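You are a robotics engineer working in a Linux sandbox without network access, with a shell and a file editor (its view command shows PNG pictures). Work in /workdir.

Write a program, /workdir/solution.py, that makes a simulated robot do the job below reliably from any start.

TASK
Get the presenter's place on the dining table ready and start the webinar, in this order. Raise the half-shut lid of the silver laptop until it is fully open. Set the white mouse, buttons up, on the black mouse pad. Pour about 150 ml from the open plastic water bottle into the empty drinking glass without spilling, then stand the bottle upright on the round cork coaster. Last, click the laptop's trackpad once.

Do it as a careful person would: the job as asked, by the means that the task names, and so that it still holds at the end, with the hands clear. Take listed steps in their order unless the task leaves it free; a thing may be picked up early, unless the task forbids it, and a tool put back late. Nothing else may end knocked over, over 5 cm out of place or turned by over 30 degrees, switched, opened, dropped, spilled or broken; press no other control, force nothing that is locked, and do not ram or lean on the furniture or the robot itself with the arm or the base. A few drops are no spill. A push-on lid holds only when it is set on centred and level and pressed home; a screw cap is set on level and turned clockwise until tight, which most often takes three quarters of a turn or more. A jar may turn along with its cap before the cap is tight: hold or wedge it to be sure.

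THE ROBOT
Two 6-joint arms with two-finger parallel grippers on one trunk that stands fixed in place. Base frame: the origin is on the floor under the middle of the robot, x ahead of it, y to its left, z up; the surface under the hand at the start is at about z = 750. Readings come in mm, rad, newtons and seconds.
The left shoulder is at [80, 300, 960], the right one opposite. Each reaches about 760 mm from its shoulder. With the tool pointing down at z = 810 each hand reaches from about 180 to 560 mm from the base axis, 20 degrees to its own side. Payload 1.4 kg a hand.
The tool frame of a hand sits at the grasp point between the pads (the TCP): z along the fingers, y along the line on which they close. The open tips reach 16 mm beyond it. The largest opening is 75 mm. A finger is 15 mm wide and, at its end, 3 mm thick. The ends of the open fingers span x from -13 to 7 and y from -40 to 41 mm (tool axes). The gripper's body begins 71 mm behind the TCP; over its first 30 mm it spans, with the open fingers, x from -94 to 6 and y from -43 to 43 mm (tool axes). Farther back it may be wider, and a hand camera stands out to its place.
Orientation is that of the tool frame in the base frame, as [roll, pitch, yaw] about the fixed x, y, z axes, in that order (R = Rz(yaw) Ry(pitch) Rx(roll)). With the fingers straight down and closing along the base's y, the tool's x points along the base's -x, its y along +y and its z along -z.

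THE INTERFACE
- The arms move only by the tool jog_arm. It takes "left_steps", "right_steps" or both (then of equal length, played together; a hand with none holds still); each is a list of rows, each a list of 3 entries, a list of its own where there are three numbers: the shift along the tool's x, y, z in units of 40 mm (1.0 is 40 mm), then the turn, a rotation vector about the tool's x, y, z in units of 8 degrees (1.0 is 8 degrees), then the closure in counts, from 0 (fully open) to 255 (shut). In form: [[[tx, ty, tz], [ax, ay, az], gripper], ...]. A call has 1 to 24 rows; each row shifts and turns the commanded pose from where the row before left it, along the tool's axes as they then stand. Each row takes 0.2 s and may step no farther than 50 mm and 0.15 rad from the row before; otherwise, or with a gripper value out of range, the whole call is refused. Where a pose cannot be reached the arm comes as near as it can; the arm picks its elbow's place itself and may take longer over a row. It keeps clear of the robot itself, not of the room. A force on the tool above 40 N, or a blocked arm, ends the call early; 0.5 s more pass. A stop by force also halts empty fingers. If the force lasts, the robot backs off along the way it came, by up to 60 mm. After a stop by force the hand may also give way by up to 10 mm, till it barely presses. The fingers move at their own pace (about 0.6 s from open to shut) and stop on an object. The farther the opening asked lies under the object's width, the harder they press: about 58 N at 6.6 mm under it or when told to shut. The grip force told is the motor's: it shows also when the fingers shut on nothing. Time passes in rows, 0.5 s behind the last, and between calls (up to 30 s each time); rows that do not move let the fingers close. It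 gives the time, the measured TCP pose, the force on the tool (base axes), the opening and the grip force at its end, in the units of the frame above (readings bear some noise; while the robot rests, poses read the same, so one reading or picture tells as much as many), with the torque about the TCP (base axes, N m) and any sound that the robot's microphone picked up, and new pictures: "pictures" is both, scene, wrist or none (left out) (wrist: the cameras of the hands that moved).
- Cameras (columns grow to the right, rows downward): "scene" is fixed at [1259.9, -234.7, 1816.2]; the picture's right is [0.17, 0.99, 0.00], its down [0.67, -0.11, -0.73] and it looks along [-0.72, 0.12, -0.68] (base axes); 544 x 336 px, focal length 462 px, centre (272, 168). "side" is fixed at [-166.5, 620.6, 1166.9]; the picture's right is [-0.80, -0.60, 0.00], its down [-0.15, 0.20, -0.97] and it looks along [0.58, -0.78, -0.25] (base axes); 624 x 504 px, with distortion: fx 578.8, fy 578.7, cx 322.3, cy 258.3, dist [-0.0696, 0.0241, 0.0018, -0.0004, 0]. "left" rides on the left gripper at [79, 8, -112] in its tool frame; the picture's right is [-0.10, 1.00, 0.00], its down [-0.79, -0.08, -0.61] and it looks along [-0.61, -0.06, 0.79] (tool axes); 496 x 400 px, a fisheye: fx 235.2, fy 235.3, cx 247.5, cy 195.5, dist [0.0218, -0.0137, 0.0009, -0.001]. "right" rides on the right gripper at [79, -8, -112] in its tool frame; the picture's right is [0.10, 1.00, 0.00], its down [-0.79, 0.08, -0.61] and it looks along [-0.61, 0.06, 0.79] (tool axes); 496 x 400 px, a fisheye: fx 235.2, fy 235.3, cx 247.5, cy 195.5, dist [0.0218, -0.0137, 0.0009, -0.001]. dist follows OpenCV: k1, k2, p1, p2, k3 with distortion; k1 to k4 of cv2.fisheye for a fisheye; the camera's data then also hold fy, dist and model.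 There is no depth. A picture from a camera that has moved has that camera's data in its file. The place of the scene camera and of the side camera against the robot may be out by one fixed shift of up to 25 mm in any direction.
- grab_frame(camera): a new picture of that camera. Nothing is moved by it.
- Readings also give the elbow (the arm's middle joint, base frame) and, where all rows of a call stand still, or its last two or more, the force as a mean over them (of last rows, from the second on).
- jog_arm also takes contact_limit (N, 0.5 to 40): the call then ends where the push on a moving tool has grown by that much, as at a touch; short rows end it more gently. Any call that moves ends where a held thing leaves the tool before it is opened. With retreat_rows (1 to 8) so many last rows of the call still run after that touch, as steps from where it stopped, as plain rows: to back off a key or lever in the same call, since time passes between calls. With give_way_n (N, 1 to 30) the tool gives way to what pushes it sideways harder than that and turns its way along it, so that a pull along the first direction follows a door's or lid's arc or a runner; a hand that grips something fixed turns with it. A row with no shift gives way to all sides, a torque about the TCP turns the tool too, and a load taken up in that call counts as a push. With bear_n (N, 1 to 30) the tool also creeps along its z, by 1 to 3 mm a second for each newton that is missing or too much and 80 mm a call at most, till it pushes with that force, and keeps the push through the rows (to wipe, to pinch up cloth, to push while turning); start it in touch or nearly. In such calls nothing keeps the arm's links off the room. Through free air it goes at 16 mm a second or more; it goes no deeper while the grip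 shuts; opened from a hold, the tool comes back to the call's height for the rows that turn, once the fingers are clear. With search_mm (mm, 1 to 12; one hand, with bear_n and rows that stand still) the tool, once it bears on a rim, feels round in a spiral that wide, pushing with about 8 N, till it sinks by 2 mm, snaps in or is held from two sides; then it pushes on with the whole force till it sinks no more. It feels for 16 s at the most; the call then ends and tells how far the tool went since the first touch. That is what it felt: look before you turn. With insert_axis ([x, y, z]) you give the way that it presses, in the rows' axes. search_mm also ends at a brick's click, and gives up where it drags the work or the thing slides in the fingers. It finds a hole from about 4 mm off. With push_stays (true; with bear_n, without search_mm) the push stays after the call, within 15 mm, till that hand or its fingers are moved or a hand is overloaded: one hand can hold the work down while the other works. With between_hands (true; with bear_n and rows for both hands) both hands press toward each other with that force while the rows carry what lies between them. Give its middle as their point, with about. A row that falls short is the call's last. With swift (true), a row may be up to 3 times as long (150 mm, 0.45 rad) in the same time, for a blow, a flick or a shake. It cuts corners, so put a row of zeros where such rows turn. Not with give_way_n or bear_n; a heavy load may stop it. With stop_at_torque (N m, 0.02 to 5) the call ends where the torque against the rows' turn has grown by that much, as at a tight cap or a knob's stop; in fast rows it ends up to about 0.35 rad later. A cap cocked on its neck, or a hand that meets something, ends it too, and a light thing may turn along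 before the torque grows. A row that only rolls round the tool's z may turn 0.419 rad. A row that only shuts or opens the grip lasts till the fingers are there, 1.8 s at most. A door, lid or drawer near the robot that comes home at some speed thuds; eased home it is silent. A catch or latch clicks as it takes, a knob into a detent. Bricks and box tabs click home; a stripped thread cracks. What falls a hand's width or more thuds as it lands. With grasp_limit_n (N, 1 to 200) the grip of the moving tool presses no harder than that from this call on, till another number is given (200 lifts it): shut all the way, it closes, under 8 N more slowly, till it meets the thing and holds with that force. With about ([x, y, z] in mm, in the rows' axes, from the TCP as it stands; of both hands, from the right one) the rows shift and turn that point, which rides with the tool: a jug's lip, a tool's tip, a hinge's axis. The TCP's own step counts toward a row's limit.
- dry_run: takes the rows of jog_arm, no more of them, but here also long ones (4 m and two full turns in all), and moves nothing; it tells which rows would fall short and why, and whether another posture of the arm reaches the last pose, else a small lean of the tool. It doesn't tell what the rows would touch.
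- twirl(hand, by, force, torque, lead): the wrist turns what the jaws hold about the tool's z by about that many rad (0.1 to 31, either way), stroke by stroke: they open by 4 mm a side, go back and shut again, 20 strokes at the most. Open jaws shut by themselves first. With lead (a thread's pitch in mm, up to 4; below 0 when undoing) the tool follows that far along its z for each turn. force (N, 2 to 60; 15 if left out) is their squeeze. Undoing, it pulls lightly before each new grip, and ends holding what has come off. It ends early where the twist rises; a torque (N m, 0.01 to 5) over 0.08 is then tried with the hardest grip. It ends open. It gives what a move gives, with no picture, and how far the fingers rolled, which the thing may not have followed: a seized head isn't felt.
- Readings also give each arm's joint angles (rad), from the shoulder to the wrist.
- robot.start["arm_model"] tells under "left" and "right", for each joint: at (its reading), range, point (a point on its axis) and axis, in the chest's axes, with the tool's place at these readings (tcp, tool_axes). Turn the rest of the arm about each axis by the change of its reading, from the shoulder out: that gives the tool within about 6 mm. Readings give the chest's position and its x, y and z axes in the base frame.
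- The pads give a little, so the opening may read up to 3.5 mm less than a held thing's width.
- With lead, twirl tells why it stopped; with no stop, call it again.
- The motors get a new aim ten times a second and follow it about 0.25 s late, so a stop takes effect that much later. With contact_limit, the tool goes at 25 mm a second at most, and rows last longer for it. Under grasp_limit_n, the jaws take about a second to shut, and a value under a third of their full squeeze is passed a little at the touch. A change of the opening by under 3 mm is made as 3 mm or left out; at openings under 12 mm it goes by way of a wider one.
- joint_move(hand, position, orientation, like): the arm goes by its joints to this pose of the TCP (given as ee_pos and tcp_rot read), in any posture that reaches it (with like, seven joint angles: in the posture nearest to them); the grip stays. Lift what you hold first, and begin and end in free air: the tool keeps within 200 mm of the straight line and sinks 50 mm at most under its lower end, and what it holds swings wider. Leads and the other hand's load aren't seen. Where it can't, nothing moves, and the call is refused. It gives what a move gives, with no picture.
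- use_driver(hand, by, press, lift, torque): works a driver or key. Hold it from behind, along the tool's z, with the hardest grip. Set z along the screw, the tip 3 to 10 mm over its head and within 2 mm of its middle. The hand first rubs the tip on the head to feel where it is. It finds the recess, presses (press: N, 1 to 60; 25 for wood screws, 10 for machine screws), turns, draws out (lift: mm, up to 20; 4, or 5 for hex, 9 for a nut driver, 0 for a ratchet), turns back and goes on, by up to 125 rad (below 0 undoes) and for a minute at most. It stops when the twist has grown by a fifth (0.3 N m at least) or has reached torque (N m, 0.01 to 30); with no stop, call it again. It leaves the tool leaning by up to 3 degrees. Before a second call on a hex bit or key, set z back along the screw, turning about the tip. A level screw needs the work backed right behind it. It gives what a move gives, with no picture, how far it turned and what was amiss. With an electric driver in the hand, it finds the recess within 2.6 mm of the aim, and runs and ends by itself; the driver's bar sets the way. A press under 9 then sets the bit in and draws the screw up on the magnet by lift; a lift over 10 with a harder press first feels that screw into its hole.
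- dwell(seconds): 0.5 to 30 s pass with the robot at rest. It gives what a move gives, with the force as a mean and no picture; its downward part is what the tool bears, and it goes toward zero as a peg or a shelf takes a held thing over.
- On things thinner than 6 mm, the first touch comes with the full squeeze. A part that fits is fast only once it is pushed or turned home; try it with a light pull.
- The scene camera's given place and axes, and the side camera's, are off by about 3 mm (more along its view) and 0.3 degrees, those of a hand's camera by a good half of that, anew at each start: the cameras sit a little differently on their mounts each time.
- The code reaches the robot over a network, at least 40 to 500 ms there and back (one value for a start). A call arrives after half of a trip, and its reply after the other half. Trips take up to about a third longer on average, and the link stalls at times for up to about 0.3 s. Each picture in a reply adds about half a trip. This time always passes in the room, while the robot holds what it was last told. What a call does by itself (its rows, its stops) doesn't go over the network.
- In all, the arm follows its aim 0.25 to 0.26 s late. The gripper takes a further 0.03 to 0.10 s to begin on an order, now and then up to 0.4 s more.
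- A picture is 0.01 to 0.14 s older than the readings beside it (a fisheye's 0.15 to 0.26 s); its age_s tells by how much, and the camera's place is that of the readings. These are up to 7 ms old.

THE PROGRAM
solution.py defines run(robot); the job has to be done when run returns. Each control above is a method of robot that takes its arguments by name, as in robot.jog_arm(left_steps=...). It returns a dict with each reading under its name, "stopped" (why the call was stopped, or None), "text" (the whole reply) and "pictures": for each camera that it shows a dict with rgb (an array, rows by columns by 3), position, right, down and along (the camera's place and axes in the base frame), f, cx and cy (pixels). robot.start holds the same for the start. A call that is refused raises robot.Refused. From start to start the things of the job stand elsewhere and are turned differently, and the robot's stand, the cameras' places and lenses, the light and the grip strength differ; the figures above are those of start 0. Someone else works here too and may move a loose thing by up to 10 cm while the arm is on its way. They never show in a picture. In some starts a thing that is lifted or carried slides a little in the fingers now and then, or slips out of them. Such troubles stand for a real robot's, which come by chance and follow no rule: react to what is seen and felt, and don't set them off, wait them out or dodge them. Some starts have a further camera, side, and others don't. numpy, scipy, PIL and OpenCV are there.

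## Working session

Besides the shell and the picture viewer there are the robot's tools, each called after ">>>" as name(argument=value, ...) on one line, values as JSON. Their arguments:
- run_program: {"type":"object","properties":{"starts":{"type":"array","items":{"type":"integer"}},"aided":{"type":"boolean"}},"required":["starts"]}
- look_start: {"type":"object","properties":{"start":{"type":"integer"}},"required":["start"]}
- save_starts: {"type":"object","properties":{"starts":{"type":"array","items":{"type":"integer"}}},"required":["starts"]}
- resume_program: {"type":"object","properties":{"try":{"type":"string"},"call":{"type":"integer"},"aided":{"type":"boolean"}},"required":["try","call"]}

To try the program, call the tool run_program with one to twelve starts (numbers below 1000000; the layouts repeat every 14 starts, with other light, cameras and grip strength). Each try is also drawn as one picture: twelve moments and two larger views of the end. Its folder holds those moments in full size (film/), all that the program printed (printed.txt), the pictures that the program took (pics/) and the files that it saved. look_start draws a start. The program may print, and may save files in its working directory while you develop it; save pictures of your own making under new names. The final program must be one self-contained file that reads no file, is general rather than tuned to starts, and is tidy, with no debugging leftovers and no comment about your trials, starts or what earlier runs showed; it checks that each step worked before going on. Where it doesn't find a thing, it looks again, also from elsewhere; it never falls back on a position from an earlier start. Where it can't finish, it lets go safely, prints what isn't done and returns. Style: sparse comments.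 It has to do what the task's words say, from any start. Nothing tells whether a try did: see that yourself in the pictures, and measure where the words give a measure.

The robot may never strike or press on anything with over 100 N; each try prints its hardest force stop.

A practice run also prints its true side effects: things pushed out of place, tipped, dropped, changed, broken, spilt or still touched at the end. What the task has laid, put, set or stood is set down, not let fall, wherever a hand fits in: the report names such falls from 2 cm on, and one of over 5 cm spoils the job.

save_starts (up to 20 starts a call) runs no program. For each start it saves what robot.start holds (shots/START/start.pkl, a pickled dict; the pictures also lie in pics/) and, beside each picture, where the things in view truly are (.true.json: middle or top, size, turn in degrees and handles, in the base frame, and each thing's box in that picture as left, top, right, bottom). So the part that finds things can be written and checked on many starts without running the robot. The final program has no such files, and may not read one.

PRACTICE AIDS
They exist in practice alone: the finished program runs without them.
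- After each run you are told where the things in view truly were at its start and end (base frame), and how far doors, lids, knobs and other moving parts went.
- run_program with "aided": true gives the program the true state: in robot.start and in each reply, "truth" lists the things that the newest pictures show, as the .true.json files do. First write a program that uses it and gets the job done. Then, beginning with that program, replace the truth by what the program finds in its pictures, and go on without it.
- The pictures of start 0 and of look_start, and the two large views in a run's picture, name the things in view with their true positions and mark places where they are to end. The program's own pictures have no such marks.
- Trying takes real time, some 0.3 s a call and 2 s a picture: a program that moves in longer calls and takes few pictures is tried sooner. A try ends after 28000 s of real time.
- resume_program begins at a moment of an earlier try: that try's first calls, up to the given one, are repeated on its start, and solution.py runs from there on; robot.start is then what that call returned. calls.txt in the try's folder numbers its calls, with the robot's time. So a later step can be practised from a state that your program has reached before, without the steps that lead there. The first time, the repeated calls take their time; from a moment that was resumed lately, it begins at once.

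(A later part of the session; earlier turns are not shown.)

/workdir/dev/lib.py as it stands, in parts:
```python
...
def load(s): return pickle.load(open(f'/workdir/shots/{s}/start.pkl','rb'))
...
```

```bash
cd /workdir; cat src/see.py src/calib.py
```

```text
def edge_map(view, blur):
    """For each pixel: the doubled direction of its edge, and the direction in which it gets brighter."""
    if blur not in view.edges:
        image = cv2.GaussianBlur(np.log(view.rgb.astype(np.float32) + 25), (0, 0), 0.6)
        gx, gy = cv2.Scharr(image, -1, 1, 0) / 32, cv2.Scharr(image, -1, 0, 1) / 32
        xx, yy, xy = (gx * gx).sum(-1), (gy * gy).sum(-1), (gx * gy).sum(-1)
        free = cv2.erode(view.free, np.ones((5, 5), np.uint8), borderValue=0)
        scale = 2 * cv2.GaussianBlur(xx + yy, (0, 0), 2 + blur) + 2 * np.median((xx + yy)[free > 0]) + 1e-9
        doubled = cv2.GaussianBlur(np.dstack([yy - xx, -2 * xy]), (0, 0), blur) / scale[..., None]
        rise = cv2.GaussianBlur(np.dstack([gx.mean(-1), gy.mean(-1)]), (0, 0), blur) * (2.5 * blur + 1)
        rise /= np.sqrt((rise ** 2).sum(-1, keepdims=True) + 0.25)
        view.edges[blur] = (np.dstack([doubled, rise]) * free[..., None]).astype(np.float32)
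    return view.edges[blur]


def outline_scores(view, outline, blur):
    """How well edges lie along an outline: points, tangents (anticlockwise), and how much brighter the inside is."""
    points, tangents, brighter = outline
    uv = view.project(points)
    dx, dy = np.moveaxis(unit(view.project(points + tangents) - uv), -1, 0)
    e = np.moveaxis(lookup(edge_map(view, blur), uv), -1, 0)
    return e[0] * (dx * dx - dy * dy) + e[1] * 2 * dx * dy + brighter * (e[2] * dy - e[3] * dx)


def outline_score(view, outline, blur):
    return outline_scores(view, outline, blur).mean(-1)


def joined(*parts):
    return (np.concatenate([p[0] for p in parts], 1), np.concatenate([p[1] for p in parts], 1),
            np.concatenate([np.full(p[0].shape[1], p[2]) for p in parts]))


def level_unit(angle):
    return np.stack([np.cos(angle), np.sin(angle), 0 * angle], -1)


def ring(eye, foot, z, radius, count, span=(-np.pi, np.pi), brighter=0.0):
    """Part of a level circle over each foot; angle 0 faces the eye."""
    to = eye - foot
    out = level_unit(np.arctan2(to[:, 1:2], to[:, :1]) + span[0] + (np.arange(count) + 0.5) / count * (span[1] - span[0]))
    return foot[:, None] + z * UP + radius * out, np.cross(UP, out), brighter


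def flanks(eye, foot, z, profile):
    """Both sides of an upright round body's silhouette."""
    to, radius = eye - foot, np.interp(z, *profile)
    slope = np.interp(z + 0.5, *profile) - np.interp(z - 0.5, *profile)
    half = np.arccos(np.clip((radius + slope * (to[:, 2:] - z)) / np.hypot(to[:, :1], to[:, 1:2]), -1, 1))
    out = level_unit(np.arctan2(to[:, 1:2], to[:, :1]) + np.hstack([half, -half]))
    z, radius, slope = (np.tile(a, 2)[:, None] for a in (z, radius, slope))
    return foot[:, None] + z * UP + radius * out, UP + slope * out, 0.0


def glass_outline(eye, S):
    foot = S[:, :3]
    return joined(ring(eye, foot, GLASS_TOP, GLASS_R - 0.5, 28), ring(eye, foot, 2, GLASS_FOOT_R - 1, 8, (-1.5, 1.5)),
                  flanks(eye, foot, np.linspace(10, 102, 9), ([0, GLASS_TOP], [GLASS_FOOT_R, GLASS_R])))


def bottle_outline(eye, S):
    foot, front = S[:, :3], (-1.2, 1.2)
    return joined(flanks(eye, foot, np.r_[10:140:16, 152, 164, 176, 204], (BOTTLE_Z, BOTTLE_R)),
                  ring(eye, foot, 66, 32, 8, front, 0.5), ring(eye, foot, 110.5, 32, 8, front, -0.5), ring(eye, foot, 2, 29, 5, front),
                  ring(eye, foot, 198, 15, 6, (-1.8, 1.8)), ring(eye, foot, BOTTLE_TOP, 12.5, 8))


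def coaster_outline(eye, S):
    return joined(ring(eye, S[:, :3], COASTER_TOP, COASTER_R, 14, (np.pi / 2, 3 * np.pi / 2), 1),
                  ring(eye, S[:, :3], 2, COASTER_R, 14, (-np.pi / 2, np.pi / 2), 1))


def pad_outline(eye, S):
    t = np.linspace(0, 2 * np.pi, 49)
    egg = np.stack([PAD_HALF[0] * np.cos(t), PAD_HALF[1] * np.sin(t) * (1 - 0.17 * np.cos(t)), 0 * t + PAD_TOP - 1], -1)
    t = np.linspace(1.7, 2 * np.pi - 1.7, 11)
    rest = np.stack([84 + 36 * np.cos(t), 56 * np.sin(t), 0 * t + PAD_TOP + 2], -1)
    turn = np.swapaxes(rot(2, S[:, 3]), 1, 2)
    return joined(*[(S[:, None, :3] + (c[1:] + c[:-1]) / 2 @ turn, unit(np.diff(c, axis=0)) @ turn, b) for c, b in ((egg, -0.7), (rest, 0))])


def mouse_outline(eye, S):
    """The silhouette of a rounded box."""
    half, turn, power = np.r_[MOUSE_SIZE[:2] / 2, 10.5], rot(2, S[:, 3]), 1.365
    middle = S[:, :3] + 7.5 * UP
    sight = unit((eye - middle)[:, None] @ turn)
    around = level_unit((np.arange(28) + 0.5) * np.pi / 14)
    normal = around * np.abs(around) ** 1.3 / half ** 1.5
    normal = unit(normal - (normal * sight).sum(-1, keepdims=True) * sight)
    reach = np.abs(half * normal)
    rim = half * np.sign(normal) * (reach / np.linalg.norm(reach, power, -1, True)) ** (power - 1)
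    back = np.swapaxes(turn, 1, 2)
    return middle[:, None] + rim @ back, np.cross(sight, normal) @ back, 1.0


def laptop_outline(eye, S):
    hinge = np.c_[S[:, :2], np.full(len(S), TABLE + HINGE_Z)][:, None]
    parts, s = [], np.linspace(0.06, 0.94, 10)[:, None]
    lid, base = (np.swapaxes(rot(2, S[:, 2]) @ rot(0, angle), 1, 2) for angle in (S[:, 3], 0 * S[:, 3]))
    for turn, half, near, far, height, edges in ((lid, LAPTOP_WIDTH / 2, -9, LAPTOP_DEPTH, 8, 4), (base, LAPTOP_WIDTH / 2, 0, LAPTOP_DEPTH, -1, 3),
                                                 (base, 139, 22, 131, 3, 3)):
        corners = np.array([[half, near, height], [half, far, height], [-half, far, height], [-half, near, height]])
        for a, b in zip(corners[:edges], np.roll(corners, -1, 0)):
            parts.append((hinge + (a + s * (b - a)) @ turn, np.tile(unit(b - a), (len(s), 1)) @ turn, 0.0))
    return joined(*parts)


OUTLINE = {"glass": glass_outline, "bottle": bottle_outline, "coaster": coaster_outline,
           "pad": pad_outline, "mouse": mouse_outline, "laptop": laptop_outline}
FREEDOM = {"glass": [1, 1, 0], "bottle": [1, 1, 0], "coaster": [1, 1, 0],
           "pad": [1, 1, 0, 0.015], "mouse": [1, 1, 0, 0.03], "laptop": [1, 1, 0.006, 0.008]}


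def support(views, name, states, blur):
    """Each view's score for each state of the thing."""
    states = np.atleast_2d(states)
    return np.array([np.concatenate([outline_score(view, OUTLINE[name](view.pos, states[k:k + 4000]), blur)
                                     for k in range(0, len(states), 4000)]) for view in views])


def climb(score, state, spread, blurs=(2, 1.2, 0.7)):
    """Random search that narrows in on the best state; gives it and its score."""
    rng = np.random.default_rng(0)
    for blur in np.repeat(blurs, 3):
        S = state + spread * rng.normal(0, 1, (25 * np.count_nonzero(spread), len(state)))
        top = S[np.argsort(-score(S, blur))[:len(S) // 7]]
        state, spread = top.mean(0), 0.35 * spread + 0.65 * top.std(0)
    return state, score(state[None], blurs[-1])[0]


def refine(views, name, state, reach=5.0):
    return climb(lambda S, blur: support(views, name, S, blur).sum(0), state, reach * np.array(FREEDOM[name]))


def peaks(states, scores, count, apart):
    found, scores = [], scores.copy()
    for _ in range(count):
        found.append(states[scores.argmax()])
        scores[np.linalg.norm(states[:, :2] - found[-1][:2], axis=1) < apart] = -np.inf
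    return found


def search(views, name, places):
    """The thing's likeliest states among the places, best first, each with its score."""
    S = places
    if name == "pad":
        round_end = sum(outline_score(view, ring(view.pos, places, PAD_TOP, 92, 36, brighter=-0.7), 2) for view in views)
        turns = np.radians(np.arange(0, 360, 10))
        S = np.vstack([np.c_[p + 35 * level_unit(turns), turns] for p in peaks(places, round_end, 12, 12)])
    elif name == "mouse":
        S = np.vstack([np.c_[places[::3], np.full(len(places[::3]), a)] for a in np.radians(np.arange(0, 180, 30))])
    seeds = peaks(S, support(views, name, S, 2).sum(0), 4, 25)
    return sorted((refine(views, name, seed) for seed in seeds), key=lambda f: -f[1])


def bare_table(views, places, z=0.0):
    """Whether views see the dark table top through each place."""
    votes = seeing = 0
    for view in views:
        coarse = GRID[::6, ::6].reshape(-1, 3)
        below = view.sample(view.grey, coarse)[view.sample(view.free, coarse, True) > 0]
        if len(below) > 100:
            free = view.sample(view.free, places + z * UP, True) > 0
            votes = votes + (free & (view.sample(view.grey, places + z * UP) < 1.9 * np.percentile(below, 25) + 5))
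            seeing = seeing + free
    return votes > 0.3 * seeing


def search_laptop(views, angle):
    """Starts from bright patches of the laptop's size that have table around them."""
    step = 4
    places = GRID[::step, ::step]
    bare = bare_table(views, places, 10).astype(np.float32)
    offsets = np.stack(np.meshgrid(*[np.arange(-32, 33) * step * CELL] * 2, 0, indexing="ij"), -1)[:, :, 0]
    states, scores = [], []
    for yaw in np.radians(np.arange(0, 180, 6)):
        out = (np.abs(offsets @ rot(2, yaw))[..., :2] - [LAPTOP_WIDTH / 2, LAPTOP_DEPTH / 2]).max(-1)
        inside, around = out < -6, (out > 6) & (out < 32)
        scores.append(cv2.filter2D(bare, -1, around / around.sum() - 2 * inside / inside.sum(), borderType=cv2.BORDER_CONSTANT).ravel())
        states.append(np.c_[places.reshape(-1, 3)[:, :2], np.full(bare.size, yaw)])
    found = []
    for x, y, yaw in peaks(np.vstack(states), np.hstack(scores), 3, 60):
        for turn in (yaw, yaw + np.pi):
            hinge = np.array([x, y]) - LAPTOP_DEPTH / 2 * rot(2, turn)[:2, 1]
            state, _ = climb(lambda S, blur: support(views, "laptop", S, blur).sum(0), np.r_[hinge, turn, angle],
                             np.array([14, 14, 0.07, 0.2]), (5, 3.5, 2))
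            found.append(refine(views, "laptop", state))
    return sorted(found, key=lambda f: -f[1])


def wheel_contrast(views, mouse):
    """How clearly a dark wheel shows on the mouse's far and near end."""
    u, w = np.meshgrid(np.arange(18.0, 42), np.arange(-12.0, 13), indexing="ij")
    found = np.zeros(2)
    for view, (k, end) in itertools.product(views, enumerate((1, -1))):
        top = mouse[:3] + np.stack([end * u, w, 29 - 0.27 * u], -1) @ rot(2, mouse[3]).T
        if view.sample(view.free, top, True).all():
            grey = np.log(ndimage.uniform_filter1d(view.sample(view.grey, top), 9, 0) + 5)
            found[k] = max(found[k], (np.minimum(grey[:, :-10], grey[:, 10:]) - grey[:, 5:-5]).max())
    return found


def fit_grip(views, pose, grip):
    """The held bottle's pitch, height and depth in the hand, and how well they fit."""
    usual = np.r_[grip, 0, 0]

    def score(S, blur):
        axes = pose[1] @ rot(2, S[:, 4]) @ np.swapaxes(tool_axes(0, S[:, 0]), 1, 2)
        foot = pose[0] + np.c_[0 * S[:, 3], S[:, 3], -S[:, 2]] @ pose[1].T - S[:, 1:2] * axes[..., 2]
        back, total = np.swapaxes(axes, 1, 2), -0.01 * (((S - usual) / [0.1, 12, 8, 1.5, 0.02]) ** 2).sum(1)
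        for view in views:
            eye = np.einsum("ni,nij->nj", view.pos - foot, axes)
            points, tangents, brighter = bottle_outline(eye, 0 * eye)
            total += outline_score(view, (foot[:, None] + points @ back, tangents @ back, brighter), blur)
        return total

    spread = np.array([0.06, 6, 5, 1.5, 0.02])
    S = usual + 2 * spread * np.random.default_rng(0).normal(0, 1, (3000, 5)) * [1, 1, 1, 0.5, 0.5]
    state, fit = max((climb(score, seed, 0.6 * spread) for seed in [usual, *S[np.argsort(-score(S, 2))[:8]]]), key=lambda f: f[1])
    return tuple(state[:3]), fit


def surface_scores(view, empty, glass):
    """For each of LEVELS: how much a water surface shows there that the picture of the empty glass lacks."""
    out = ring(view.pos, glass[None], 0, 1, 48)[0] - glass
    points = glass + LEVELS[:, None, None] * UP + inner_radius(LEVELS)[:, None, None] * out
    tangents = np.cross(UP, out)
    now, before = (outline_scores(v, (points, tangents, 0), 1.2) for v in (view, empty))
    gain = now - np.maximum(before, 0)
    near, far = gain[:, 15:33].mean(1), np.roll(gain, 24, 1)[:, 15:33].mean(1)
    return near + far + np.minimum(near, far)


class Gauge:
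    """Follows the rising water in the glass through the pictures of a camera at rest."""

    def __init__(self, view, glass, level):
        self.before, self.glass, self.level = view, glass, level
        self.evidence = -np.abs(LEVELS - level)
        self.wet = False

    def update(self, view):
        scores = surface_scores(view, self.before, self.glass)
        rise = LEVELS[:, None] - LEVELS
        cost = np.where(rise < 0, -0.3 * rise, 0.01 * rise + 0.001 * rise ** 2)
        self.evidence = (self.evidence - cost).max(1) + np.maximum(scores - 0.3, 0)
        k = self.evidence.argmax()
        self.level, self.wet = LEVELS[k], self.wet or scores[k] > 0.5
        return self.level


def screen_picture(view, laptop):
    u, w = np.meshgrid(np.arange(-150.0, 150, 3), np.arange(50.0, 220, 3))
    points = laptop.hinge + np.stack([u, w, 0 * u + 3], -1) @ laptop.lid_axes().T
    return view.sample(cv2.GaussianBlur(view.rgb, (0, 0), 1.5), points).astype(float), view.sample(view.free, points, True) > 0
CELL, PATCH = 2.0, 18
GRID = np.stack(np.meshgrid(np.arange(100, 940, CELL), np.arange(-620, 520, CELL), TABLE, indexing="ij"), -1)[:, :, 0]
JOINT_SLACK = np.radians([0.15, 0.08, 0.1, 0.2, 0.25, 0.3])


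class ArmError:
    """How far an arm lies from its readings: joint offsets, joint give, shift at home, camera shift and turn."""

    USUAL = np.r_[np.zeros(6), np.radians([0, 0.08, 0.1, 0.7, 0.5, 0.5]), np.zeros(9)]
    SPREAD = np.r_[np.radians([1.2, 1.2, 1.8, 3, 2, 4, 0.01, 0.05, 0.08, 0.4, 0.5, 0.5]), 2, 2, 2, 1.3, 1.3, 1.3, np.radians([0.25] * 3)]

    def __init__(self, hand, home, x):
        self.hand, self.home, self.x = hand, home, x

    def bend(self, q, load):
        return self.x[:6] + self.x[6:12] * gravity_torque(self.hand, q, load)

    def shift(self):
        return self.x[12:15] + fk(self.hand, self.home)[0] - fk(self.hand, self.home + self.x[:6])[0]

    def pose(self, q, load, slack=0.0):
        p, R = fk(self.hand, q + self.bend(q, load) + slack)
        return p + self.shift(), R

    def place(self, view):
        """Puts a hand camera where the model has it; gives the change of its pose by the model and by its joints."""
        p0, R0 = fk(self.hand, view.q)
        p, R = view.tool = self.pose(view.q, view.load, view.slack)
        view.pos = p + R @ (R0.T @ (view.told[0] - p0) + self.x[15:18])
        view.R = R @ expm(self.x[18:]) @ R0.T @ view.told[1]
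        axes, points = joint_axes(self.hand, view.q)
        by_joint = np.vstack([np.cross(axes, view.pos - points).T, axes.T])
        by_model = np.hstack([by_joint, by_joint * gravity_torque(self.hand, view.q, view.load), np.zeros((6, 9))])
        axes, points = joint_axes(self.hand, self.home)
        by_model[:3, :6] -= np.cross(axes, fk(self.hand, self.home)[0] - points).T
        by_model[:3, 12:15], by_model[:3, 15:18], by_model[3:, 18:] = np.eye(3), R, R
        return by_model, by_joint


def table_texture(view):
    """The table's grain seen from above, where it shows, and how coarsely (mm a pixel)."""
    d = GRID - view.pos
    coarse = (d ** 2).sum(-1) / np.abs(d[..., 2]) / view.f[0]
    uv = view.project(GRID)
    grey = lookup(cv2.GaussianBlur(view.grey, (0, 0), 0.7), uv)
    seen = (lookup(view.free, uv, True) > 0) & (coarse < 5)
    if seen.sum() < 500:
        return grey * 0, grey * 0, coarse
    dark = (view.grey < 1.9 * np.percentile(grey[seen], 35) + 5) & (view.free > 0)
    ok = (seen & (lookup(cv2.erode(dark.astype(np.uint8), np.ones((5, 5), np.uint8)), uv, True) > 0)).astype(np.float32)
    log = np.log(grey + 8) * ok
    fine, broad = (cv2.GaussianBlur(log, (0, 0), s) / (cv2.GaussianBlur(ok, (0, 0), s) + 1e-3) for s in (1, 7))
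    band = (fine - broad) * ok
    return np.clip(band / (1.5 * np.median(np.abs(band[seen])) + 1e-3), -2, 2).astype(np.float32), ok, coarse


def patch_shift(reference, image, i, j, reach):
    i0, j0 = max(i - PATCH - reach, 0), max(j - PATCH - reach, 0)
    score = cv2.matchTemplate(image[i0:i + PATCH + reach + 1, j0:j + PATCH + reach + 1],
                              reference[i - PATCH:i + PATCH + 1, j - PATCH:j + PATCH + 1], cv2.TM_CCOEFF_NORMED)
    _, best, _, (b, a) = cv2.minMaxLoc(score)
    if best < 0.55 or a in (0, score.shape[0] - 1) or b in (0, score.shape[1] - 1):
        return None
    di, dj = (0.5 * (s[0] - s[2]) / min(s[0] - 2 * s[1] + s[2], -1e-6) for s in (score[a - 1:a + 2, b], score[a, b - 1:b + 2]))
    return CELL * np.array([i0 + a + PATCH + di - i, j0 + b + PATCH + dj - j, 0])


class Calibration:
    """Finds the cameras' true places, and so the arms' errors, from the grain of the table top."""

    def __init__(self, homes):
        self.x = np.tile(ArmError.USUAL, 2)
        self.info = np.diag(np.tile(ArmError.SPREAD, 2) ** -2.0)
        self.arm = {hand: ArmError(hand, homes[hand], self.x[21 * k:21 * k + 21]) for k, hand in enumerate(SIDE)}
        self.grain = self.known = None

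    def place(self, view):
        if view.hand:
            return self.arm[view.hand].place(view)
        view.pos, view.R = view.told[0] + view.slack[:3], expm(view.slack[3:]) @ view.told[1]
        return None, np.eye(6)

    def survey(self, views):
        """Makes the views agree on a map of the grain; that map is the frame of all places from then on."""
        for view in views:
            self.place(view)
        usual = self.x.copy()
        for reach, scales in ((26, (30, 20, 10, 6, 4, 3)), (12, (8, 4, 2)), (5, (3, 2, 2)), (3, (2, 2))):
            self._adjust(views, self._match(views, reach, None), scales, usual, True)
        good = [table_texture(view) for view in views if view.matched >= 8]
        if not good:
            return False
        weight = np.array([ok / np.maximum(coarse, 1.5) for _, ok, coarse in good], np.float32)
        self.grain = (np.array([t[0] for t in good]) * weight).sum(0) / (weight.sum(0) + 0.1)
        self.known = (weight.sum(0) > 0.3).astype(np.float32)
        drift = np.zeros((3, 2, 21))
        drift[0, :, 12] = drift[1, :, 13] = 10
        drift[2, :, 0], drift[2, :, 12] = 0.01, (-3, 3)
        drift = drift.reshape(3, 42)
        self.info = np.linalg.inv(np.linalg.inv(self.info) + drift.T @ drift)
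        self.info = self._adjust(views, self._match(views, 3, self.grain), (2, 2), usual, False)
        return True

    def register(self, view):
        self.place(view)
        before = self.x.copy()
        for reach, scales in ((7, (8, 4, 2)), (3, (2, 2))):
            info = self._adjust([view], self._match([view], reach, self.grain), scales, before, False)
        if view.matched >= 8:
            self.info = info
        else:
            self.x[:], view.slack = before, np.zeros(6)
            self.place(view)

    def _match(self, views, reach, grain):
        textures = [table_texture(view) for view in views]
        box = (2 * PATCH + 1,) * 2
        cover = np.array([cv2.blur(ok if grain is None else ok * self.known, box) for _, ok, _ in textures])
        step = 22 if grain is None else 15
        found = []
        for n, (i, j) in enumerate(itertools.product(*(range(PATCH, size - PATCH, step) for size in GRID.shape[:2]))):
            seeing = np.nonzero(cover[:, i, j] > 0.7)[0]
            if len(seeing) < (2 if grain is None else 1):
                continue
            first = min(seeing, key=lambda k: max(textures[k][2][i, j], 1.5) / cover[k, i, j] ** 3)
            for k in seeing:
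                shift = patch_shift(textures[first][0] if grain is None else grain, textures[k][0], i, j, reach)
                if shift is not None:
                    bearing = (GRID[i, j] + shift - views[k].pos) @ views[k].R
                    found.append(np.r_[n, k, 0.4 + 0.25 * textures[k][2][i, j], GRID[i, j, :2], bearing])
        return np.array(found).reshape(-1, 8)

    def _adjust(self, views, found, scales, prior, loose):
        """Robust least squares on where matched patches land; loose patches have no known place."""
        _, spot = np.unique(found[:, 0], return_inverse=True)
        k, noise, bearing = found[:, 1].astype(int), found[:, 2], found[:, 5:]
        n, m = 42 + 6 * len(views), len(k)
        w = noise ** -2.0
        for scale in scales:
            chain_rule, info, pull = np.zeros((len(views), 6, n)), np.zeros((n, n)), np.zeros(n)
            info[:42, :42], pull[:42] = self.info, self.info @ (self.x - prior)
            for a, view in enumerate(views):
                s = slice(42 + 6 * a, 48 + 6 * a)
                by_model, chain_rule[a, :, s] = self.place(view)
                if view.hand:
                    first = 21 * list(SIDE).index(view.hand)
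                    chain_rule[a, :, first:first + 21] = by_model
                stiff = (JOINT_SLACK if view.hand else np.array([15, 15, 15, 0.004, 0.004, 0.004])) ** -2.0
                info[s, s], pull[s] = np.diag(stiff), stiff * view.slack
                view.matched = 0
            if not m:
                break
            origin = np.array([v.pos for v in views])[k]
            d = np.einsum("nij,nj->ni", np.array([v.R for v in views])[k], bearing)
            ray = d * ((TABLE - origin[:, 2]) / d[:, 2])[:, None]
            hit = (origin + ray)[:, :2]
            for _ in range(3):
                middle = np.stack([np.bincount(spot, w * c) / np.bincount(spot, w) for c in hit.T], -1)
                miss = hit - (middle[spot] if loose else found[:, 3:5])
                size = np.linalg.norm(miss, axis=1) / noise
                w = noise ** -2.0 / (1 + (size / scale) ** 2) ** 2
            slide = np.eye(3)[:2] - d[:, :2, None] * UP / d[:, 2, None, None]
            J = (np.concatenate([slide, np.cross(ray[:, None], slide)], -1) @ chain_rule[k]).reshape(2 * m, n)
            weight = np.repeat(w, 2)
            if loose:
                group = sparse.csr_matrix((weight, ((2 * spot[:, None] + [0, 1]).ravel(), np.arange(2 * m))))
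                J = J - (group @ J / np.repeat(np.bincount(spot, w), 2)[:, None])[(2 * spot[:, None] + [0, 1]).ravel()]
            info += 0.4 * (J.T * weight) @ J
            step = -np.linalg.solve(info, pull + 0.4 * J.T @ (weight * miss.ravel()))
            self.x += step[:42]
            shared = np.bincount(spot, size < 2)[spot] > 1 if loose else True
            for a, view in enumerate(views):
                view.slack = view.slack + step[42 + 6 * a:48 + 6 * a]
                view.matched = int(((k == a) & (size < 2) & shared).sum())
                self.place(view)
        return np.linalg.inv(np.linalg.inv(info)[:42, :42])
```

```bash
cd /workdir; cat dev/build.sh dev/logwrap.py exp/e10.py dev/ideal.py dev/all.sh
```

```text
#!/bin/bash
# usage: build.sh [exp file]   (no argument: logged build; "final": plain build)
cd /workdir; : > solution.py; first=1
for f in $(cat src/ORDER); do [ -f src/$f.py ] || continue; [ $first = 1 ] || printf '\n\n' >> solution.py; first=0; cat src/$f.py >> solution.py; done
if [ "$1" != final ]; then [ -n "$1" ] && cat $1 >> solution.py; cat dev/logwrap.py >> solution.py; fi
python3 -m py_compile solution.py && wc -l solution.py


import pickle as _pickle, traceback as _tb, time as _time
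np.set_printoptions(precision=1,suppress=True,linewidth=200)
_NAMES={'glass':'drinking glass','bottle':'water bottle','coaster':'cork coaster','pad':'mouse pad','mouse':'computer mouse','laptop':'laptop lid'}
class _Log:
    def __init__(self, robot):
        self._r=robot; self.start=robot.start; self.Refused=robot.Refused; self.notes=[]; self.T={}; self.trace=[]
        self.log=[('start',None,self.start)]
    def __getattr__(self,name):
        f=getattr(self._r,name)
        def call(**k):
            r=f(**k); self.log.append((name,k,r))
            self.T.update({t['name']:t for t in r.get('truth') or []})
            if r.get('stopped'): self.say('STOP',r['stopped'][:100])
            return r
        return call
    def say(self,*a): self.trace.append(f'{len(self.log)-1} '+' '.join(str(x) for x in a))
    def errs(self,at):
        out=[]
        for n,s in at.items():
            t=self.T.get(_NAMES[n])
            if t is None: out.append(f'{n[:3]} {s[:2].round()}');continue
            d=s[:2]-np.array(t['pivot' if n=='laptop' else 'centre'][:2])
            out.append(f'{n[:3]} {d[0]:.0f},{d[1]:.0f}'+(f' {np.degrees(s[3]):.1f}/{t["now"]}' if n=='laptop' else ''))
        return '; '.join(out)
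_L=None
def _wrap(cls,name,show):
    f=getattr(cls,name)
    def g(self,*a,**k):
        t0=_time.process_time()
        try: r=f(self,*a,**k)
        except Exception as e:
            _L.say(name,'!!',type(e).__name__,str(e)[:80],show(self,a,None) if name=='check' else '');raise
        _L.say(name,show(self,a,r),f'[{_time.process_time()-t0:.0f}s]');return r
    setattr(cls,name,g)
_fmt=lambda x:str([np.round(y,2).tolist() if not isinstance(y,str) else y for y in x if not (isinstance(y,np.ndarray) and y.ndim>1)])
_wrap(Watch,'check',lambda s,a,r:f'{a} '+_L.errs(s.at))
_wrap(Watch,'survey',lambda s,a,r:f'{s.lost} '+_L.errs(s.at))
_wrap(Watch,'seek',lambda s,a,r:f'{a} '+_L.errs(s.at))
_wrap(Job,'choose',lambda s,a,r:a[0].__name__+_fmt(r))
_wrap(Job,'plan_bottle',lambda s,a,r:_fmt(r))
_wrap(Job,'reach',lambda s,a,r:f'{a[:2]} err {s.rig.pose(a[0])[0]-a[2]()[0][-1]}')
_wrap(Job,'take',lambda s,a,r:f'{a[:2]} gap {s.width} weigh {s.rig.weigh(a[0]):.2f} z {s.rig.pose(a[0])[0][2]:.0f} {_L.T.get(_NAMES[a[1]],{}).get("foot_top_z")}')
_wrap(Job,'carry',lambda s,a,r:f'err {s.rig.pose(s.hand)[0]-a[0]}')
_wrap(Job,'set_down',lambda s,a,r:f'{a[0]}')
def _grip(s,a,r):
    p,R=s.rig.pose(s.hand);foot,axis=bottle_grip(*s.grip);t=_L.T.get('water bottle')
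    return f'{np.degrees(s.grip[0]):.1f} {np.array(s.grip[1:])} fit {r:.2f} tilt {np.degrees(np.arccos((R@axis)[2])):.1f} load {s.rig.load[s.hand]:.2f}'+(f' true {t["tilt"]} err {p+R@(foot+106.5*axis)-t["centre"]}' if t else '')
_wrap(Job,'sight_grip',_grip)
_wrap(Job,'plan_pour',lambda s,a,r:f'{np.degrees(r[:2])} cost {r[2][0][0]:.1f} eye {(lambda p,R:p+R@CAMERA_AT)(*fk(other_hand(s.hand),r[2][0][1]))-s.at["glass"]}')
def _gauge(s,a,r):
    v=a[0];_L.notes.append(('gauge',len(_L.log)-1,v.pos,v.R,s.glass,s.before.pos,s.before.R))
    return f'{r} wet {s.wet} t {_L.log[-2][2].get("time_s")} tilt {_L.T.get("water bottle",{}).get("tilt")}'
_wrap(Gauge,'update',_gauge)
for _n in ('open_lid','move_mouse','pour','stand_bottle','click','put_aside'): _wrap(Job,_n,lambda s,a,r:f'END t={s.rig.read["time_s"]}')
_run=run
def run(robot):
    global _L
    L=_L=_Log(robot)
    try: _run(L)
    except Exception: print(_tb.format_exc()[-900:])
    finally:
        _pickle.dump(L.log,open('log.pkl','wb')); _pickle.dump(L.notes,open('notes.pkl','wb')); open('trace.txt','w').write('\n'.join(L.trace)+'\n')

def run(robot):
    robot.start=dict(robot.start,pictures=dict.fromkeys(('left','right')))
    g=Rig(robot);h='left';p,R=g.told(h);rng=np.random.default_rng(2)
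    g.aim[h]=(p+[0,0,15],R);g.grip[h]=255;g.anchor(h)
    out={}
    for i in range(80):
        v=(55,70,85,100)[i%4]
        R2=rot(2,rng.uniform(-0.15,0.15))@R@rot(1,rng.uniform(-0.12,0.05))
        q0,m=ik(h,p-[0,0,17]+rng.uniform(-1,1,3)*[8,8,5],R2);d=droop(h,q0)
        at=lambda kg:fk(h,q0-kg*d);per=np.linalg.norm(at(0.5)[0]-at(-0.5)[0])
        a=g.aim[h];b=at(0.35);g.jog(h,list(zip(*fk(h,straight(h,a,b,25)[0][1:]))),1)
        K=0.35-np.arange(1,12)*0.2*v/per;K=K[K>-0.75]
        s=g.jog(h,[at(k) for k in K],0);c=(g.read.get('heard') or '').count('click')
        if s: g.aim[h]=(g.told(h)[0]+[0,0,25],R2);g.anchor(h)
        else: g.jog(h,[at(k) for k in np.linspace(K[-1],0.35,4)[1:]],0)
        out.setdefault(v,[]).append(f"{c}{'s' if s else ''}{'+' if g.read.get('heard') else ''}")
    for k in out: print(k,' '.join(out[k]))
# the job on an ideal robot with perfect sight; usage: ideal.py layouts... [shift=name:seed]
exec(open('/workdir/dev/lib.py').read())
import traceback
class Ideal:
    class Refused(Exception): pass
    def __init__(s,n):
        s.start=load(n);s.r=dict(s.start);s.notes=[];s.calls=0;s.job=None;s.least=(999,'')
        s.pose={h:fk(h,from_reading(h,s.r[h+'_joint angles'])) for h in SIDE};s.update()
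    def update(s):
        s.r=dict(s.r,stopped=None)
        for h,(p,R) in s.pose.items():
            q=ik(h,p,R)[0];s.r[h+'_joint angles']=to_reading(h,q);s.r[h+'_ee_pos']=p;s.r[h+'_tcp_rot']=Rotation.from_matrix(R).as_euler('xyz')
        s.calls+=1;return s.r
    def joint_move(s,**k): return s.update()
    def jog_arm(s,**k):
        for h in SIDE:
            rows=k.get(h+'_steps')
            if not rows: continue
            assert len(rows)<=24
            p,R=s.pose[h]
            for t,w,g in rows:
                assert np.linalg.norm(t)*40<=50 and np.linalg.norm(w)*np.radians(8)<=0.15,(t,w)
                p=p+R@np.array(t)*40;R=R@expm(np.array(w)*np.radians(8))
            s.pose[h]=p,R;s.r['time_s']+=0.2*len(rows)+0.7
            gap=75*(1-g/255)
            if g==255 and 'grasp_limit_n' in k: gap={20:56,35:62}[k['grasp_limit_n']]
            elif g==255 and s.r[h+'_finger_gap']>50 and s.job.thing and s.job.hand==h: gap=s.r[h+'_finger_gap']
            s.r[h+'_finger_gap']=gap
        return s.update()
Rig.command=lambda s,h,q:q
Rig.pose=lambda s,h:s.told(h)
Rig.weigh=lambda s,h:0.4
Rig.look=Rig.snap=lambda s,n:None
Job.sight_grip=lambda s,v:1
Job.screen=lambda s,h,q:(s.watch.travel(h,q),[])[1]
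class Gauge:
    def __init__(s,v,g,l): s.level,s.wet,s.n=l,False,0
    def update(s,v):
        s.n+=1
        if s.n>17: s.wet=True;s.level+=4
        return s.level
def simulate(n,moves={},verbose=False):
    rb=Ideal(n);job=rb.job=Job(rb);T=truth(n);at=job.at
    def survey():
        for h in SIDE: rb.pose[h]=fk(h,mirrored(h,PARKED));job.rig.aim[h]=rb.pose[h]
        job.rig.read=rb.update();c=lambda n:np.r_[T[n]['centre'][:2],750.]
        at.update(laptop=laptop_from(T['laptop lid']).state,bottle=c('water bottle'),glass=c('drinking glass'),coaster=c('cork coaster'),
                  pad=np.r_[c('mouse pad'),np.radians(T['mouse pad']['yaw']+60)],mouse=np.r_[c('computer mouse'),np.radians(T['computer mouse']['yaw']+90)])
        for k,d in moves.items(): at[k][:2]+=d
        job.watch.places=GRID[::4,::4].reshape(-1,3)
    def check(*need):
        job.checks=getattr(job,'checks',0)+1
        for h in SIDE:
            L=job.world.laptop;p=job.rig.pose(h)[0];d=p-L.hinge
            if abs(job.rig.gap(h)-FORK_GAP)<1 and abs(abs(d@L.along)-148)<5: at['laptop'][3]=max(at['laptop'][3],fork_angle(L,p)-0.1)
        return {k:None for k in job.rig.slack}
    job.watch.survey=survey;job.watch.check=check
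    out=[]
    for name in ('choose','plan_bottle','plan_pour'):
        def wrap(f,name=name):
            def g(*a):
                r=f(*a);out.append('%s eye%s cost %.0f sc %.0f'%(np.degrees(r[:2]).round(),((lambda p,R:p+R@CAMERA_AT)(*fk(other_hand(job.hand),r[2][0][1]))-at['glass']).round(),r[2][0][0],max(s for s,t,p in rank_pours(job.world,job.hand,job.grip) if (t,p)==r[:2])) if name=='plan_pour' else r[0][0]+(str(GRIPS.index(r[1])) if name=='plan_bottle' else ''));return r
            return g
        setattr(job,name,wrap(getattr(job,name)))
    t0=time.time();tight=[]
    def follow(hand,path,*a,**k):
        c=job.world.clearance(hand,densify(path),skip=('beyond',),slack={'table':15});tight.append('%.0f'%c.min()+('*' if c.min()<min(c[0],c[-1],25)-3 else ''));return Watch.follow(job.watch,hand,path,*a,**k)
    job.watch.follow=follow
    try:
        job.work();job.finish()
    except (Trouble,Again) as e: out.append('!! '+str(e))
    print(n,moves,' '.join(out),'calls',rb.calls,'checks',job.checks,'t',round(rb.r['time_s']),'cpu',round(time.time()-t0),' '.join(tight),flush=True)
    return job
if __name__=='__main__':
    for n in sys.argv[1:]: simulate(int(n))
#!/bin/bash
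cd /workdir; export OMP_NUM_THREADS=1 OPENBLAS_NUM_THREADS=1
(python3 dev/ideal.py 0 1 2 3 4 5 6 > /tmp/o1 2>&1 &  python3 dev/ideal.py 7 8 9 10 11 12 13 > /tmp/o2 2>&1; wait); cat /tmp/o1 /tmp/o2 | grep -v resisted | cut -c1-200 | uniq -c
```

```bash
cd /workdir; cat runs/016_start28/printed.txt | tail -20; python3 - <<'E'
import pickle,numpy as np
L=pickle.load(open('runs/016_start28/log.pkl','rb'))
for i,(n,k,r) in enumerate(L):
    if n!='jog_arm': print(i,n); continue
    rows=k['left_steps']
    d=[round(40*np.linalg.norm(x[0])) for x in rows]
    print(i,len(rows),d[:9],r.get('heard'),(r['stopped'] or '')[:60],np.round(r['left_ee_pos'],0),np.round(r['left_contact_force'],0))
E
```

```text
Traceback (most recent call last):
  File "solution.py", line 1772, in run
    try: _run(L)
         ~~~~^^^
  File "solution.py", line 1705, in run
    a=g.aim[h];b=at(0.35);g.jog(h,list(zip(*fk(h,straight(h,a,b,25)[0][1:]))),1)
                          ~~~~~^^^^^^^^^^^^^^^^^^^^^^^^^^^^^^^^^^^^^^^^^^^^^^^^^
  File "solution.py", line 549, in jog
    self.read = self.robot.jog_arm(**{hand + "_steps": rows}, **options)
                ~~~~~~~~~~~~~~~~~~^^^^^^^^^^^^^^^^^^^^^^^^^^^^^^^^^^^^^^
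  File "solution.py", line 1724, in call
    r=f(**k); self.log.append((name,k,r))
Refused: row 1 steps farther than a row can; nothing moved

0 start
1 joint_move
2 3 [13, 13, 0] None  [667. 132. 844.] [ 2. -1.  2.]
3 10 [11, 11, 11, 11, 11, 11, 11, 11, 11] click  [642. 140. 799.] [ 3. -0.  6.]
4 3 [36, 36, 37] None  [656. 134. 818.] [-5.  2. -2.]
5 2 [13, 0] None  [651. 138. 828.] [10. -3. -3.]
6 7 [14, 14, 14, 14, 14, 14, 14] click  [629. 142. 800.] [3. 0. 4.]
7 3 [32, 33, 33] None  [643. 139. 818.] [ 1.  0. -3.]
8 2 [9, 0] None  [653. 142. 829.] [-2.  0. -1.]
9 6 [17, 17, 17, 17, 17, 17] click  [636. 146. 800.] [-6.  0.  7.]
10 3 [33, 34, 34] None  [652. 143. 821.] [-5.  1. -0.]
11 2 [8, 0] None  [665. 137. 843.] [-5.  2.  2.]
12 5 [20, 20, 20, 20, 20] click  [640. 144. 798.] [-5.  1.  7.]
13 3 [33, 33, 34] None  [657. 140. 818.] [-7.  2. -2.]
14 2 [8, 0] None  [663. 143. 822.] [ 7. -2. -2.]
15 10 [11, 11, 11, 11, 11, 11, 11, 11, 11] click  [646. 148. 798.] [-1. -0.  5.]
16 3 [36, 36, 37] None  [658. 145. 815.] [-5.  1. -1.]
17 3 [6, 6, 0] None  [660. 136. 821.] [-1.  0. -1.]
18 7 [14, 14, 14, 14, 14, 14, 14] click  [643. 139. 799.] [4. 0. 7.]
19 3 [32, 33, 33] None  [656. 137. 817.] [ 3. -1. -3.]
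20 3 [6, 6, 0] None  [660. 146. 827.] [-2.  0. -2.]
21 6 [17, 17, 17, 17, 17, 17] click  [638. 151. 797.] [ 4. -1.  8.]
22 3 [33, 34, 34] None  [657. 146. 821.] [ 7. -2. -3.]
23 2 [1, 0] None  [660. 147. 825.] [ 6. -1. -2.]
24 5 [20, 20, 20, 20, 20] click  [639. 152. 799.] [-1.  0.  7.]
25 3 [33, 33, 34] None  [654. 150. 818.] [ 2.  0. -4.]
26 2 [7, 0] None  [664. 141. 838.] [-2.  2. -1.]
27 9 [11, 11, 11, 11, 11, 11, 11, 11, 11] click  [640. 146. 799.] [-7.  2.  5.]
28 3 [32, 33, 33] None  [657. 143. 819.] [-1.  0. -2.]
29 3 [7, 7, 0] None  [652. 133. 819.] [ 7. -2. -2.]
30 7 [14, 14, 14, 14, 14, 14, 14] click, click  [639. 136. 800.] [ 4. -1.  5.]
31 3 [32, 33, 33] None  [648. 135. 815.] [ 3. -1. -4.]
32 2 [17, 0] None  [662. 145. 830.] [-7.  1.  0.]
33 6 [17, 17, 17, 17, 17, 17] click stopped in row 5 (left hand): the force on the tool passed i [646. 149. 805.] [ 2. -1. -1.]
34 joint_move
35 2 [20, 0] None  [663. 139. 839.] [-5.  2.  1.]
36 5 [20, 20, 20, 20, 20] click  [642. 145. 798.] [-5.  2.  8.]
37 3 [33, 33, 34] None  [657. 141. 817.] [-4.  2. -2.]
38 3 [3, 3, 0] None  [659. 133. 820.] [ 6. -1. -2.]
39 10 [11, 11, 11, 11, 11, 11, 11, 11, 11] click  [645. 136. 800.] [ 4. -1.  6.]
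40 3 [36, 37, 37] None  [654. 135. 814.] [ 0. -1. -2.]
41 3 [5, 5, 0] None  [657. 141. 829.] [ 5. -1. -1.]
42 8 [14, 14, 14, 14, 14, 14, 14, 14] click  [635. 146. 799.] [-1.  1.  8.]
43 3 [37, 37, 38] None  [649. 143. 818.] [ 5. -1. -4.]
44 3 [3, 3, 0] None  [662. 140. 843.] [-6.  2.  1.]
45 6 [17, 17, 17, 17, 17, 17] click  [638. 146. 797.] [-4.  1.  6.]
46 3 [33, 34, 34] None  [653. 142. 816.] [ 8. -2. -3.]
47 2 [9, 0] None  [652. 143. 826.] [ 6. -2. -2.]
48 5 [20, 20, 20, 20, 20] click  [630. 149. 797.] [-4.  1.  6.]
49 3 [33, 33, 34] None  [647. 144. 817.] [ 8. -2. -3.]
50 3 [6, 6, 0] None  [664. 145. 824.] [ 5. -1. -2.]
51 10 [11, 11, 11, 11, 11, 11, 11, 11, 11] click  [646. 149. 799.] [2. 0. 7.]
52 3 [36, 36, 37] None  [658. 147. 816.] [-4.  1. -1.]
53 2 [11, 0] None  [663. 136. 827.] [ 1.  0. -0.]
54 8 [14, 14, 14, 14, 14, 14, 14, 14] click  [645. 138. 799.] [-4.  2.  8.]
55 3 [37, 37, 38] None  [659. 135. 820.] [ 1.  1. -2.]
56 3 [4, 4, 0] None  [651. 134. 821.] [ 5. -1. -3.]
57 6 [17, 17, 17, 17, 17, 17] click, click  [633. 138. 799.] [2. 0. 7.]
58 3 [33, 34, 34] None  [650. 135. 820.] [ 3. -1. -3.]
59 3 [3, 3, 0] None  [649. 134. 821.] [ 6. -2. -2.]
60 5 [20, 20, 20, 20, 20] click  [632. 138. 799.] [-1.  0.  6.]
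61 3 [33, 33, 34] None  [643. 136. 813.] [ 3. -1. -2.]
62 2 [13, 0] None  [654. 135. 824.] [ 1.  0. -2.]
63 10 [11, 11, 11, 11, 11, 11, 11, 11, 11] click  [634. 141. 799.] [ 1. -1.  6.]
64 3 [36, 36, 37] None  [655. 137. 826.] [-2.  0. -2.]
```

```bash
cd /workdir; cat exp/e8.py exp/e9.py; for r in 014 015; do cat runs/${r}_start28/printed.txt | tail -40; done; grep -v gauge runs/013_start28/trace.txt | tail -22 | cut -c1-220
```

```text
def park(W,h): W.travel(h,mirror(h,[-0.3,-0.5,1.95,1.2,0,0]))
def run(robot):
    g=Rig(robot); do_survey(g); W=World(g); T=from_truth(W); h='left'; L=W.laptop
    sc,fork=rank_forks(W,h)[0]
    P,R=fork_poses(L,fork,L.angle,np.linspace(110,0,6));Q=ik(h,P,R)[0]
    W.travel(h,Q[0]); g.fingers(h,FORK_GAP); g.settle(h,P[0],R[0]); v=g.look(h); mark(g,'pre',v.matched)
    g.glide(h,[g.joints(h)]+list(Q[1:]),70,keep_trim=True); g.settle(h,P[-1],R[-1]); g.look(h)
    def state():
        p,R=g.pose(h);d=p-L.hinge;lag=g.told(h)[0]-g.aim[h][0];a=np.arctan2(d[2],d@L.front);n=L.lid_axes(a)[:,2]
        g.robot.grab_frame(camera='scene');t=known(robot)['laptop lid']
        return 'tcp %.1f r %.0f lag %.1f F %.1f lid %.1f'%(np.degrees(a),np.hypot(d[2],d@L.front),lag@n,np.array(g.read['left_contact_force'])@n,t['now']),t['pivot'],t['axis']
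    print(*state());a0=np.degrees(L.angle)
    for a in (60,80,100,106,109,112,115,118):
        g.glide(h,[g.joints(h)]+list(ik(h,*fork_poses(L,fork,np.radians(np.linspace(a0,a,5)[1:])))[0]),60,0.3,keep_trim=True);a0=a
        print(a,*state(),g.read['stopped'],[l for l in g.read['text'].split('\n') if 'ound' in l or 'icro' in l])
    g.glide(h,[g.joints(h)]+list(ik(h,*fork_poses(L,fork,np.radians([112,106])))[0]),40,0.3,keep_trim=True);print(*state())
    P,R=fork_poses(L,fork,np.radians(106),np.linspace(0,110,6))
    g.glide(h,[g.joints(h)]+list(ik(h,P,R)[0][1:]),70,keep_trim=True);g.fingers(h,75);g.look(h);print(*state())
    from_truth(W)
    c=W.mouse[:3];W.visit(h,W.vantages(h,np.array([c,c+[0,0,27]]),200,1.1,seen=('mouse',)));g.look(h);from_truth(W)
    goal=W.pad+rot(2,np.radians(T['mouse pad']['yaw']))@[-7,-14,3]
    sc,hold=rank_mouse_holds(W,h,goal)[0];print(sc,hold)
    P,R=from_above(mouse_pose(W.mouse,hold));Q=ik(h,P,R)[0]
    W.travel(h,Q[0]);g.settle(h,P[0],R[0]);g.look(h);t=known(robot)['computer mouse'];print(t['centre'],t['yaw'])
    if np.linalg.norm(np.array(t['centre'][:2])-W.mouse[:2])>3: print('moved');return
    g.fingers(h,70)
    g.glide(h,[g.joints(h)]+list(Q[1:4]),60,keep_trim=True);g.settle(h,P[3],R[3])
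    g.glide(h,[g.joints(h),Q[4]],30,keep_trim=True);print('err',g.settle(h,P[4],R[4]))
    print('gap',g.fingers(h,0,grasp_limit_n=20));g.jog(h,[],3);print(g.gap(h),g.read['left_grasp_force']);g.look(h)
    g.load[h]=0.09;g.glide(h,[g.joints(h)]+list(Q[3::-1]),70,keep_trim=True);g.look(h);t=known(robot)['computer mouse'];print(g.gap(h),t['centre'],t['yaw'],t['tilt'],g.weigh(h))
    p,Rm=mouse_pose(W.mouse,hold);W.held[h]=np.array([np.r_[Rm.T@(W.mouse[:3]+rot(2,W.mouse[3])@[x,0,14]-p),30] for x in(-24,0,24)]);W.mouse=None
    sc,place=rank_mouse_puts(W,h,goal,hold,g.joints(h)[5])[0]
    P,R=from_above(mouse_pose(place,hold));Q=ik(h,P,R)[0]
    W.travel(h,Q[0]);g.settle(h,P[0],R[0]);g.look(h)
    g.glide(h,[g.joints(h)]+list(Q[1:4]),60,keep_trim=True);g.settle(h,P[3],R[3])
    for dz in (10,4,0,-4,-8):
        g.glide(h,[g.joints(h),ik(h,P[4]+dz*UP,R[4])[0]],25,keep_trim=True,rest=2);print(dz,round(g.pose(h)[0][2]-P[4][2],1),g.read['left_contact_force'][2],end='; ')
    g.glide(h,[g.joints(h),ik(h,P[4]-3*UP,R[4])[0]],25,keep_trim=True);g.load[h]=0;g.fingers(h,72);W.held[h]=np.zeros((0,4))
    g.glide(h,[g.joints(h)]+list(Q[3::-1]),70);g.fingers(h,75);g.look(h);t=known(robot)['computer mouse'];print(t['centre'],t['yaw'],t['tilt'],t['foot_top_z'],place)
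    W.mouse=place;L=W.laptop
    W.visit(h,W.vantages(h,np.array([L.hinge+187*L.front,L.hinge+100*L.front]),300,0.9,seen=('laptop',)));g.look(h)
    sc,spot,ax=rank_presses(W,h)[0];P,R=press_poses(spot,ax,np.array([70,35,10.]));Q=ik(h,P,R)[0]
    g.fingers(h,0,grasp_limit_n=20);W.travel(h,Q[0]);g.settle(h,P[0],R[0]);g.look(h)
    g.glide(h,[g.joints(h)]+list(Q[1:]),50,keep_trim=True);g.settle(h,P[2],R[2])
    for dz in (5,0,-4,-8,-12,-16,-20):
        p,_=press_poses(spot,ax,np.array([dz]));aim=g.aim[h]
        g.jog(h,[(aim[0]-(5 if dz>=0 else 4)*UP,aim[1])],2,pictures='wrist');t=known(robot).get('trackpad',{})
        print(dz,round(g.pose(h)[0][2]-p[0][2]+dz,1),g.read['left_contact_force'][2],t.get('now'),[l for l in g.read['text'].split('\n') if 'ound' in l or 'icro' in l],end='; ')
    g.glide(h,[g.joints(h),Q[1],Q[0]],70);print(g.read['text'][-400:]);g.fingers(h,75);park(W,h)
def run(robot):
    g=Rig(robot); do_survey(g); W=World(g); T=from_truth(W); h='left'; L=W.laptop
    sc,fork=rank_forks(W,h)[0]
    P,R=fork_poses(L,fork,L.angle,np.linspace(110,0,6));Q=ik(h,P,R)[0]
    W.travel(h,Q[0]); g.fingers(h,FORK_GAP); g.settle(h,P[0],R[0]); v=g.look(h); mark(g,'pre',v.matched)
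    g.glide(h,[g.joints(h)]+list(Q[1:]),70,keep_trim=True); g.settle(h,P[-1],R[-1]); g.look(h)
    def state():
        p,R=g.pose(h);d=p-L.hinge;lag=g.told(h)[0]-g.aim[h][0];a=np.arctan2(d[2],d@L.front);n=L.lid_axes(a)[:,2]
        g.robot.grab_frame(camera='scene');T=known(robot);t=T['laptop lid']
        return 'tcp %.1f r %.0f lag %.1f F %.1f lid %.1f'%(np.degrees(a),np.hypot(d[2],d@L.front),lag@n,np.array(g.read['left_contact_force'])@n,t['now']),t['pivot'],t['centre'],T['trackpad']['centre']
    a0=np.degrees(L.angle)
    for a in (60,80,100,106,109,112,115,118,122,126,130,134,138,142):
        g.glide(h,[g.joints(h)]+list(ik(h,*fork_poses(L,fork,np.radians(np.linspace(a0,a,5)[1:])))[0]),60,0.3,keep_trim=True);a0=a
        s=state()
        if a>110: print(a,*s,g.read['stopped'])
    for k in range(3): g.jog(h,[(g.aim[h][0]+8*L.lid_axes(np.radians(130))[:,2]*-1,g.aim[h][1])],2);print(*state())
per kg [ 44.4 -11.8  88. ]
3 3 -0.7 click, click [ -6.9   0.5 -24. ] [3.6, -1.8, 8.5] None [18.2 -5.7 10.4]
6 3 -0.7 click [ -4.3   1.4 -23.4] [4.5, -1.2, 7.3] None [15.7 -4.4  6.4]
Traceback (most recent call last):
  File "solution.py", line 1766, in run
    try: _run(L)
         ~~~~^^^
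  File "solution.py", line 1704, in run
    g.jog(h,[at(k) for k in np.linspace(0.5,deep,n+1)[1:]],1,pictures='wrist');a=(g.read.get('heard'),g.told(h)[0]-p,g.read['left_contact_force'])
    ~~~~~^^^^^^^^^^^^^^^^^^^^^^^^^^^^^^^^^^^^^^^^^^^^^^^^^^^^^^^^^^^^^^^^^^^^^
  File "solution.py", line 549, in jog
    self.read = self.robot.jog_arm(**{hand + "_steps": rows}, **options)
                ~~~~~~~~~~~~~~~~~~^^^^^^^^^^^^^^^^^^^^^^^^^^^^^^^^^^^^^^
  File "solution.py", line 1718, in call
    r=f(**k); self.log.append((name,k,r))
Refused: row 1 steps farther than a row can; nothing moved

{9: [1, 1, 1, 1, 2, 1], 14: [1, 1, 1, 1, 1, 3], 20: [2, 1, 1, 1, 2, 1], 7: [1, 1, 1, 1, 1, 1], 5: [1, 1, 1, 1, 1, 1]}
222 update 50.0 wet True t 254.5 tilt 86 [0s]
224 update 52.5 wet True t 255.6 tilt 87 [0s]
226 update 55.0 wet True t 256.7 tilt 86 [0s]
228 update 57.0 wet True t 257.8 tilt 86 [0s]
230 update 58.5 wet True t 258.9 tilt 87 [0s]
232 update 59.5 wet True t 260.1 tilt 87 [0s]
234 update 61.0 wet True t 261.2 tilt 87 [0s]
236 pour END t=268.1 [25s]
242 check ('coaster',) lap -6,-4 106.2/107.4; gla -4,-4; coa -2,-0; pad 1,-4; mou -4,-4 [2s]
243 sight_grip 22.7 [109.7  20.2] fit 0.27 tilt 2.1 load 0.37 true 2 err [-5.6 -5.  -2.2] [0s]
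244 carry err [1.2 2.3 3.7] [0s]
248 check () lap -6,-4 106.2/107.4; gla -4,-4; coa -2,-0; pad 1,-4; mou -4,-4 [1s]
248 sight_grip 19.7 [109.4  14.5] fit 0.74 tilt 1.9 load 0.37 true 3 err [-4.2  0.5 -3. ] [1s]
256 set_down [ 368.6 -409.3  756. ] [0s]
260 check ('bottle',) lap -6,-4 106.2/107.4; gla -4,-4; coa -2,-0; pad 1,-4; mou -4,-4; bot -3,0 [2s]
260 stand_bottle END t=293.0 [6s]
267 check ('laptop',) lap -6,-3 106.1/107.4; gla -4,-4; coa -2,-0; pad 1,-4; mou -4,-4; bot -3,0 [1s]
267 choose rank_presses['left', [645.34, 152.88, 766.0]] [1s]
278 check ('laptop',) lap -4,-1 106.6/107.4; gla -4,-4; coa -2,-0; pad 1,-4; mou -4,-4; bot -3,0 [1s]
285 check ('laptop',) lap -6,-3 106.2/107.4; gla -4,-4; coa -2,-0; pad 1,-4; mou -4,-4; bot -3,0 [2s]
291 reach ('left', 'laptop') err [ 0.6 -0.4  0.8] [4s]
298 click END t=342.2 [7s]
```

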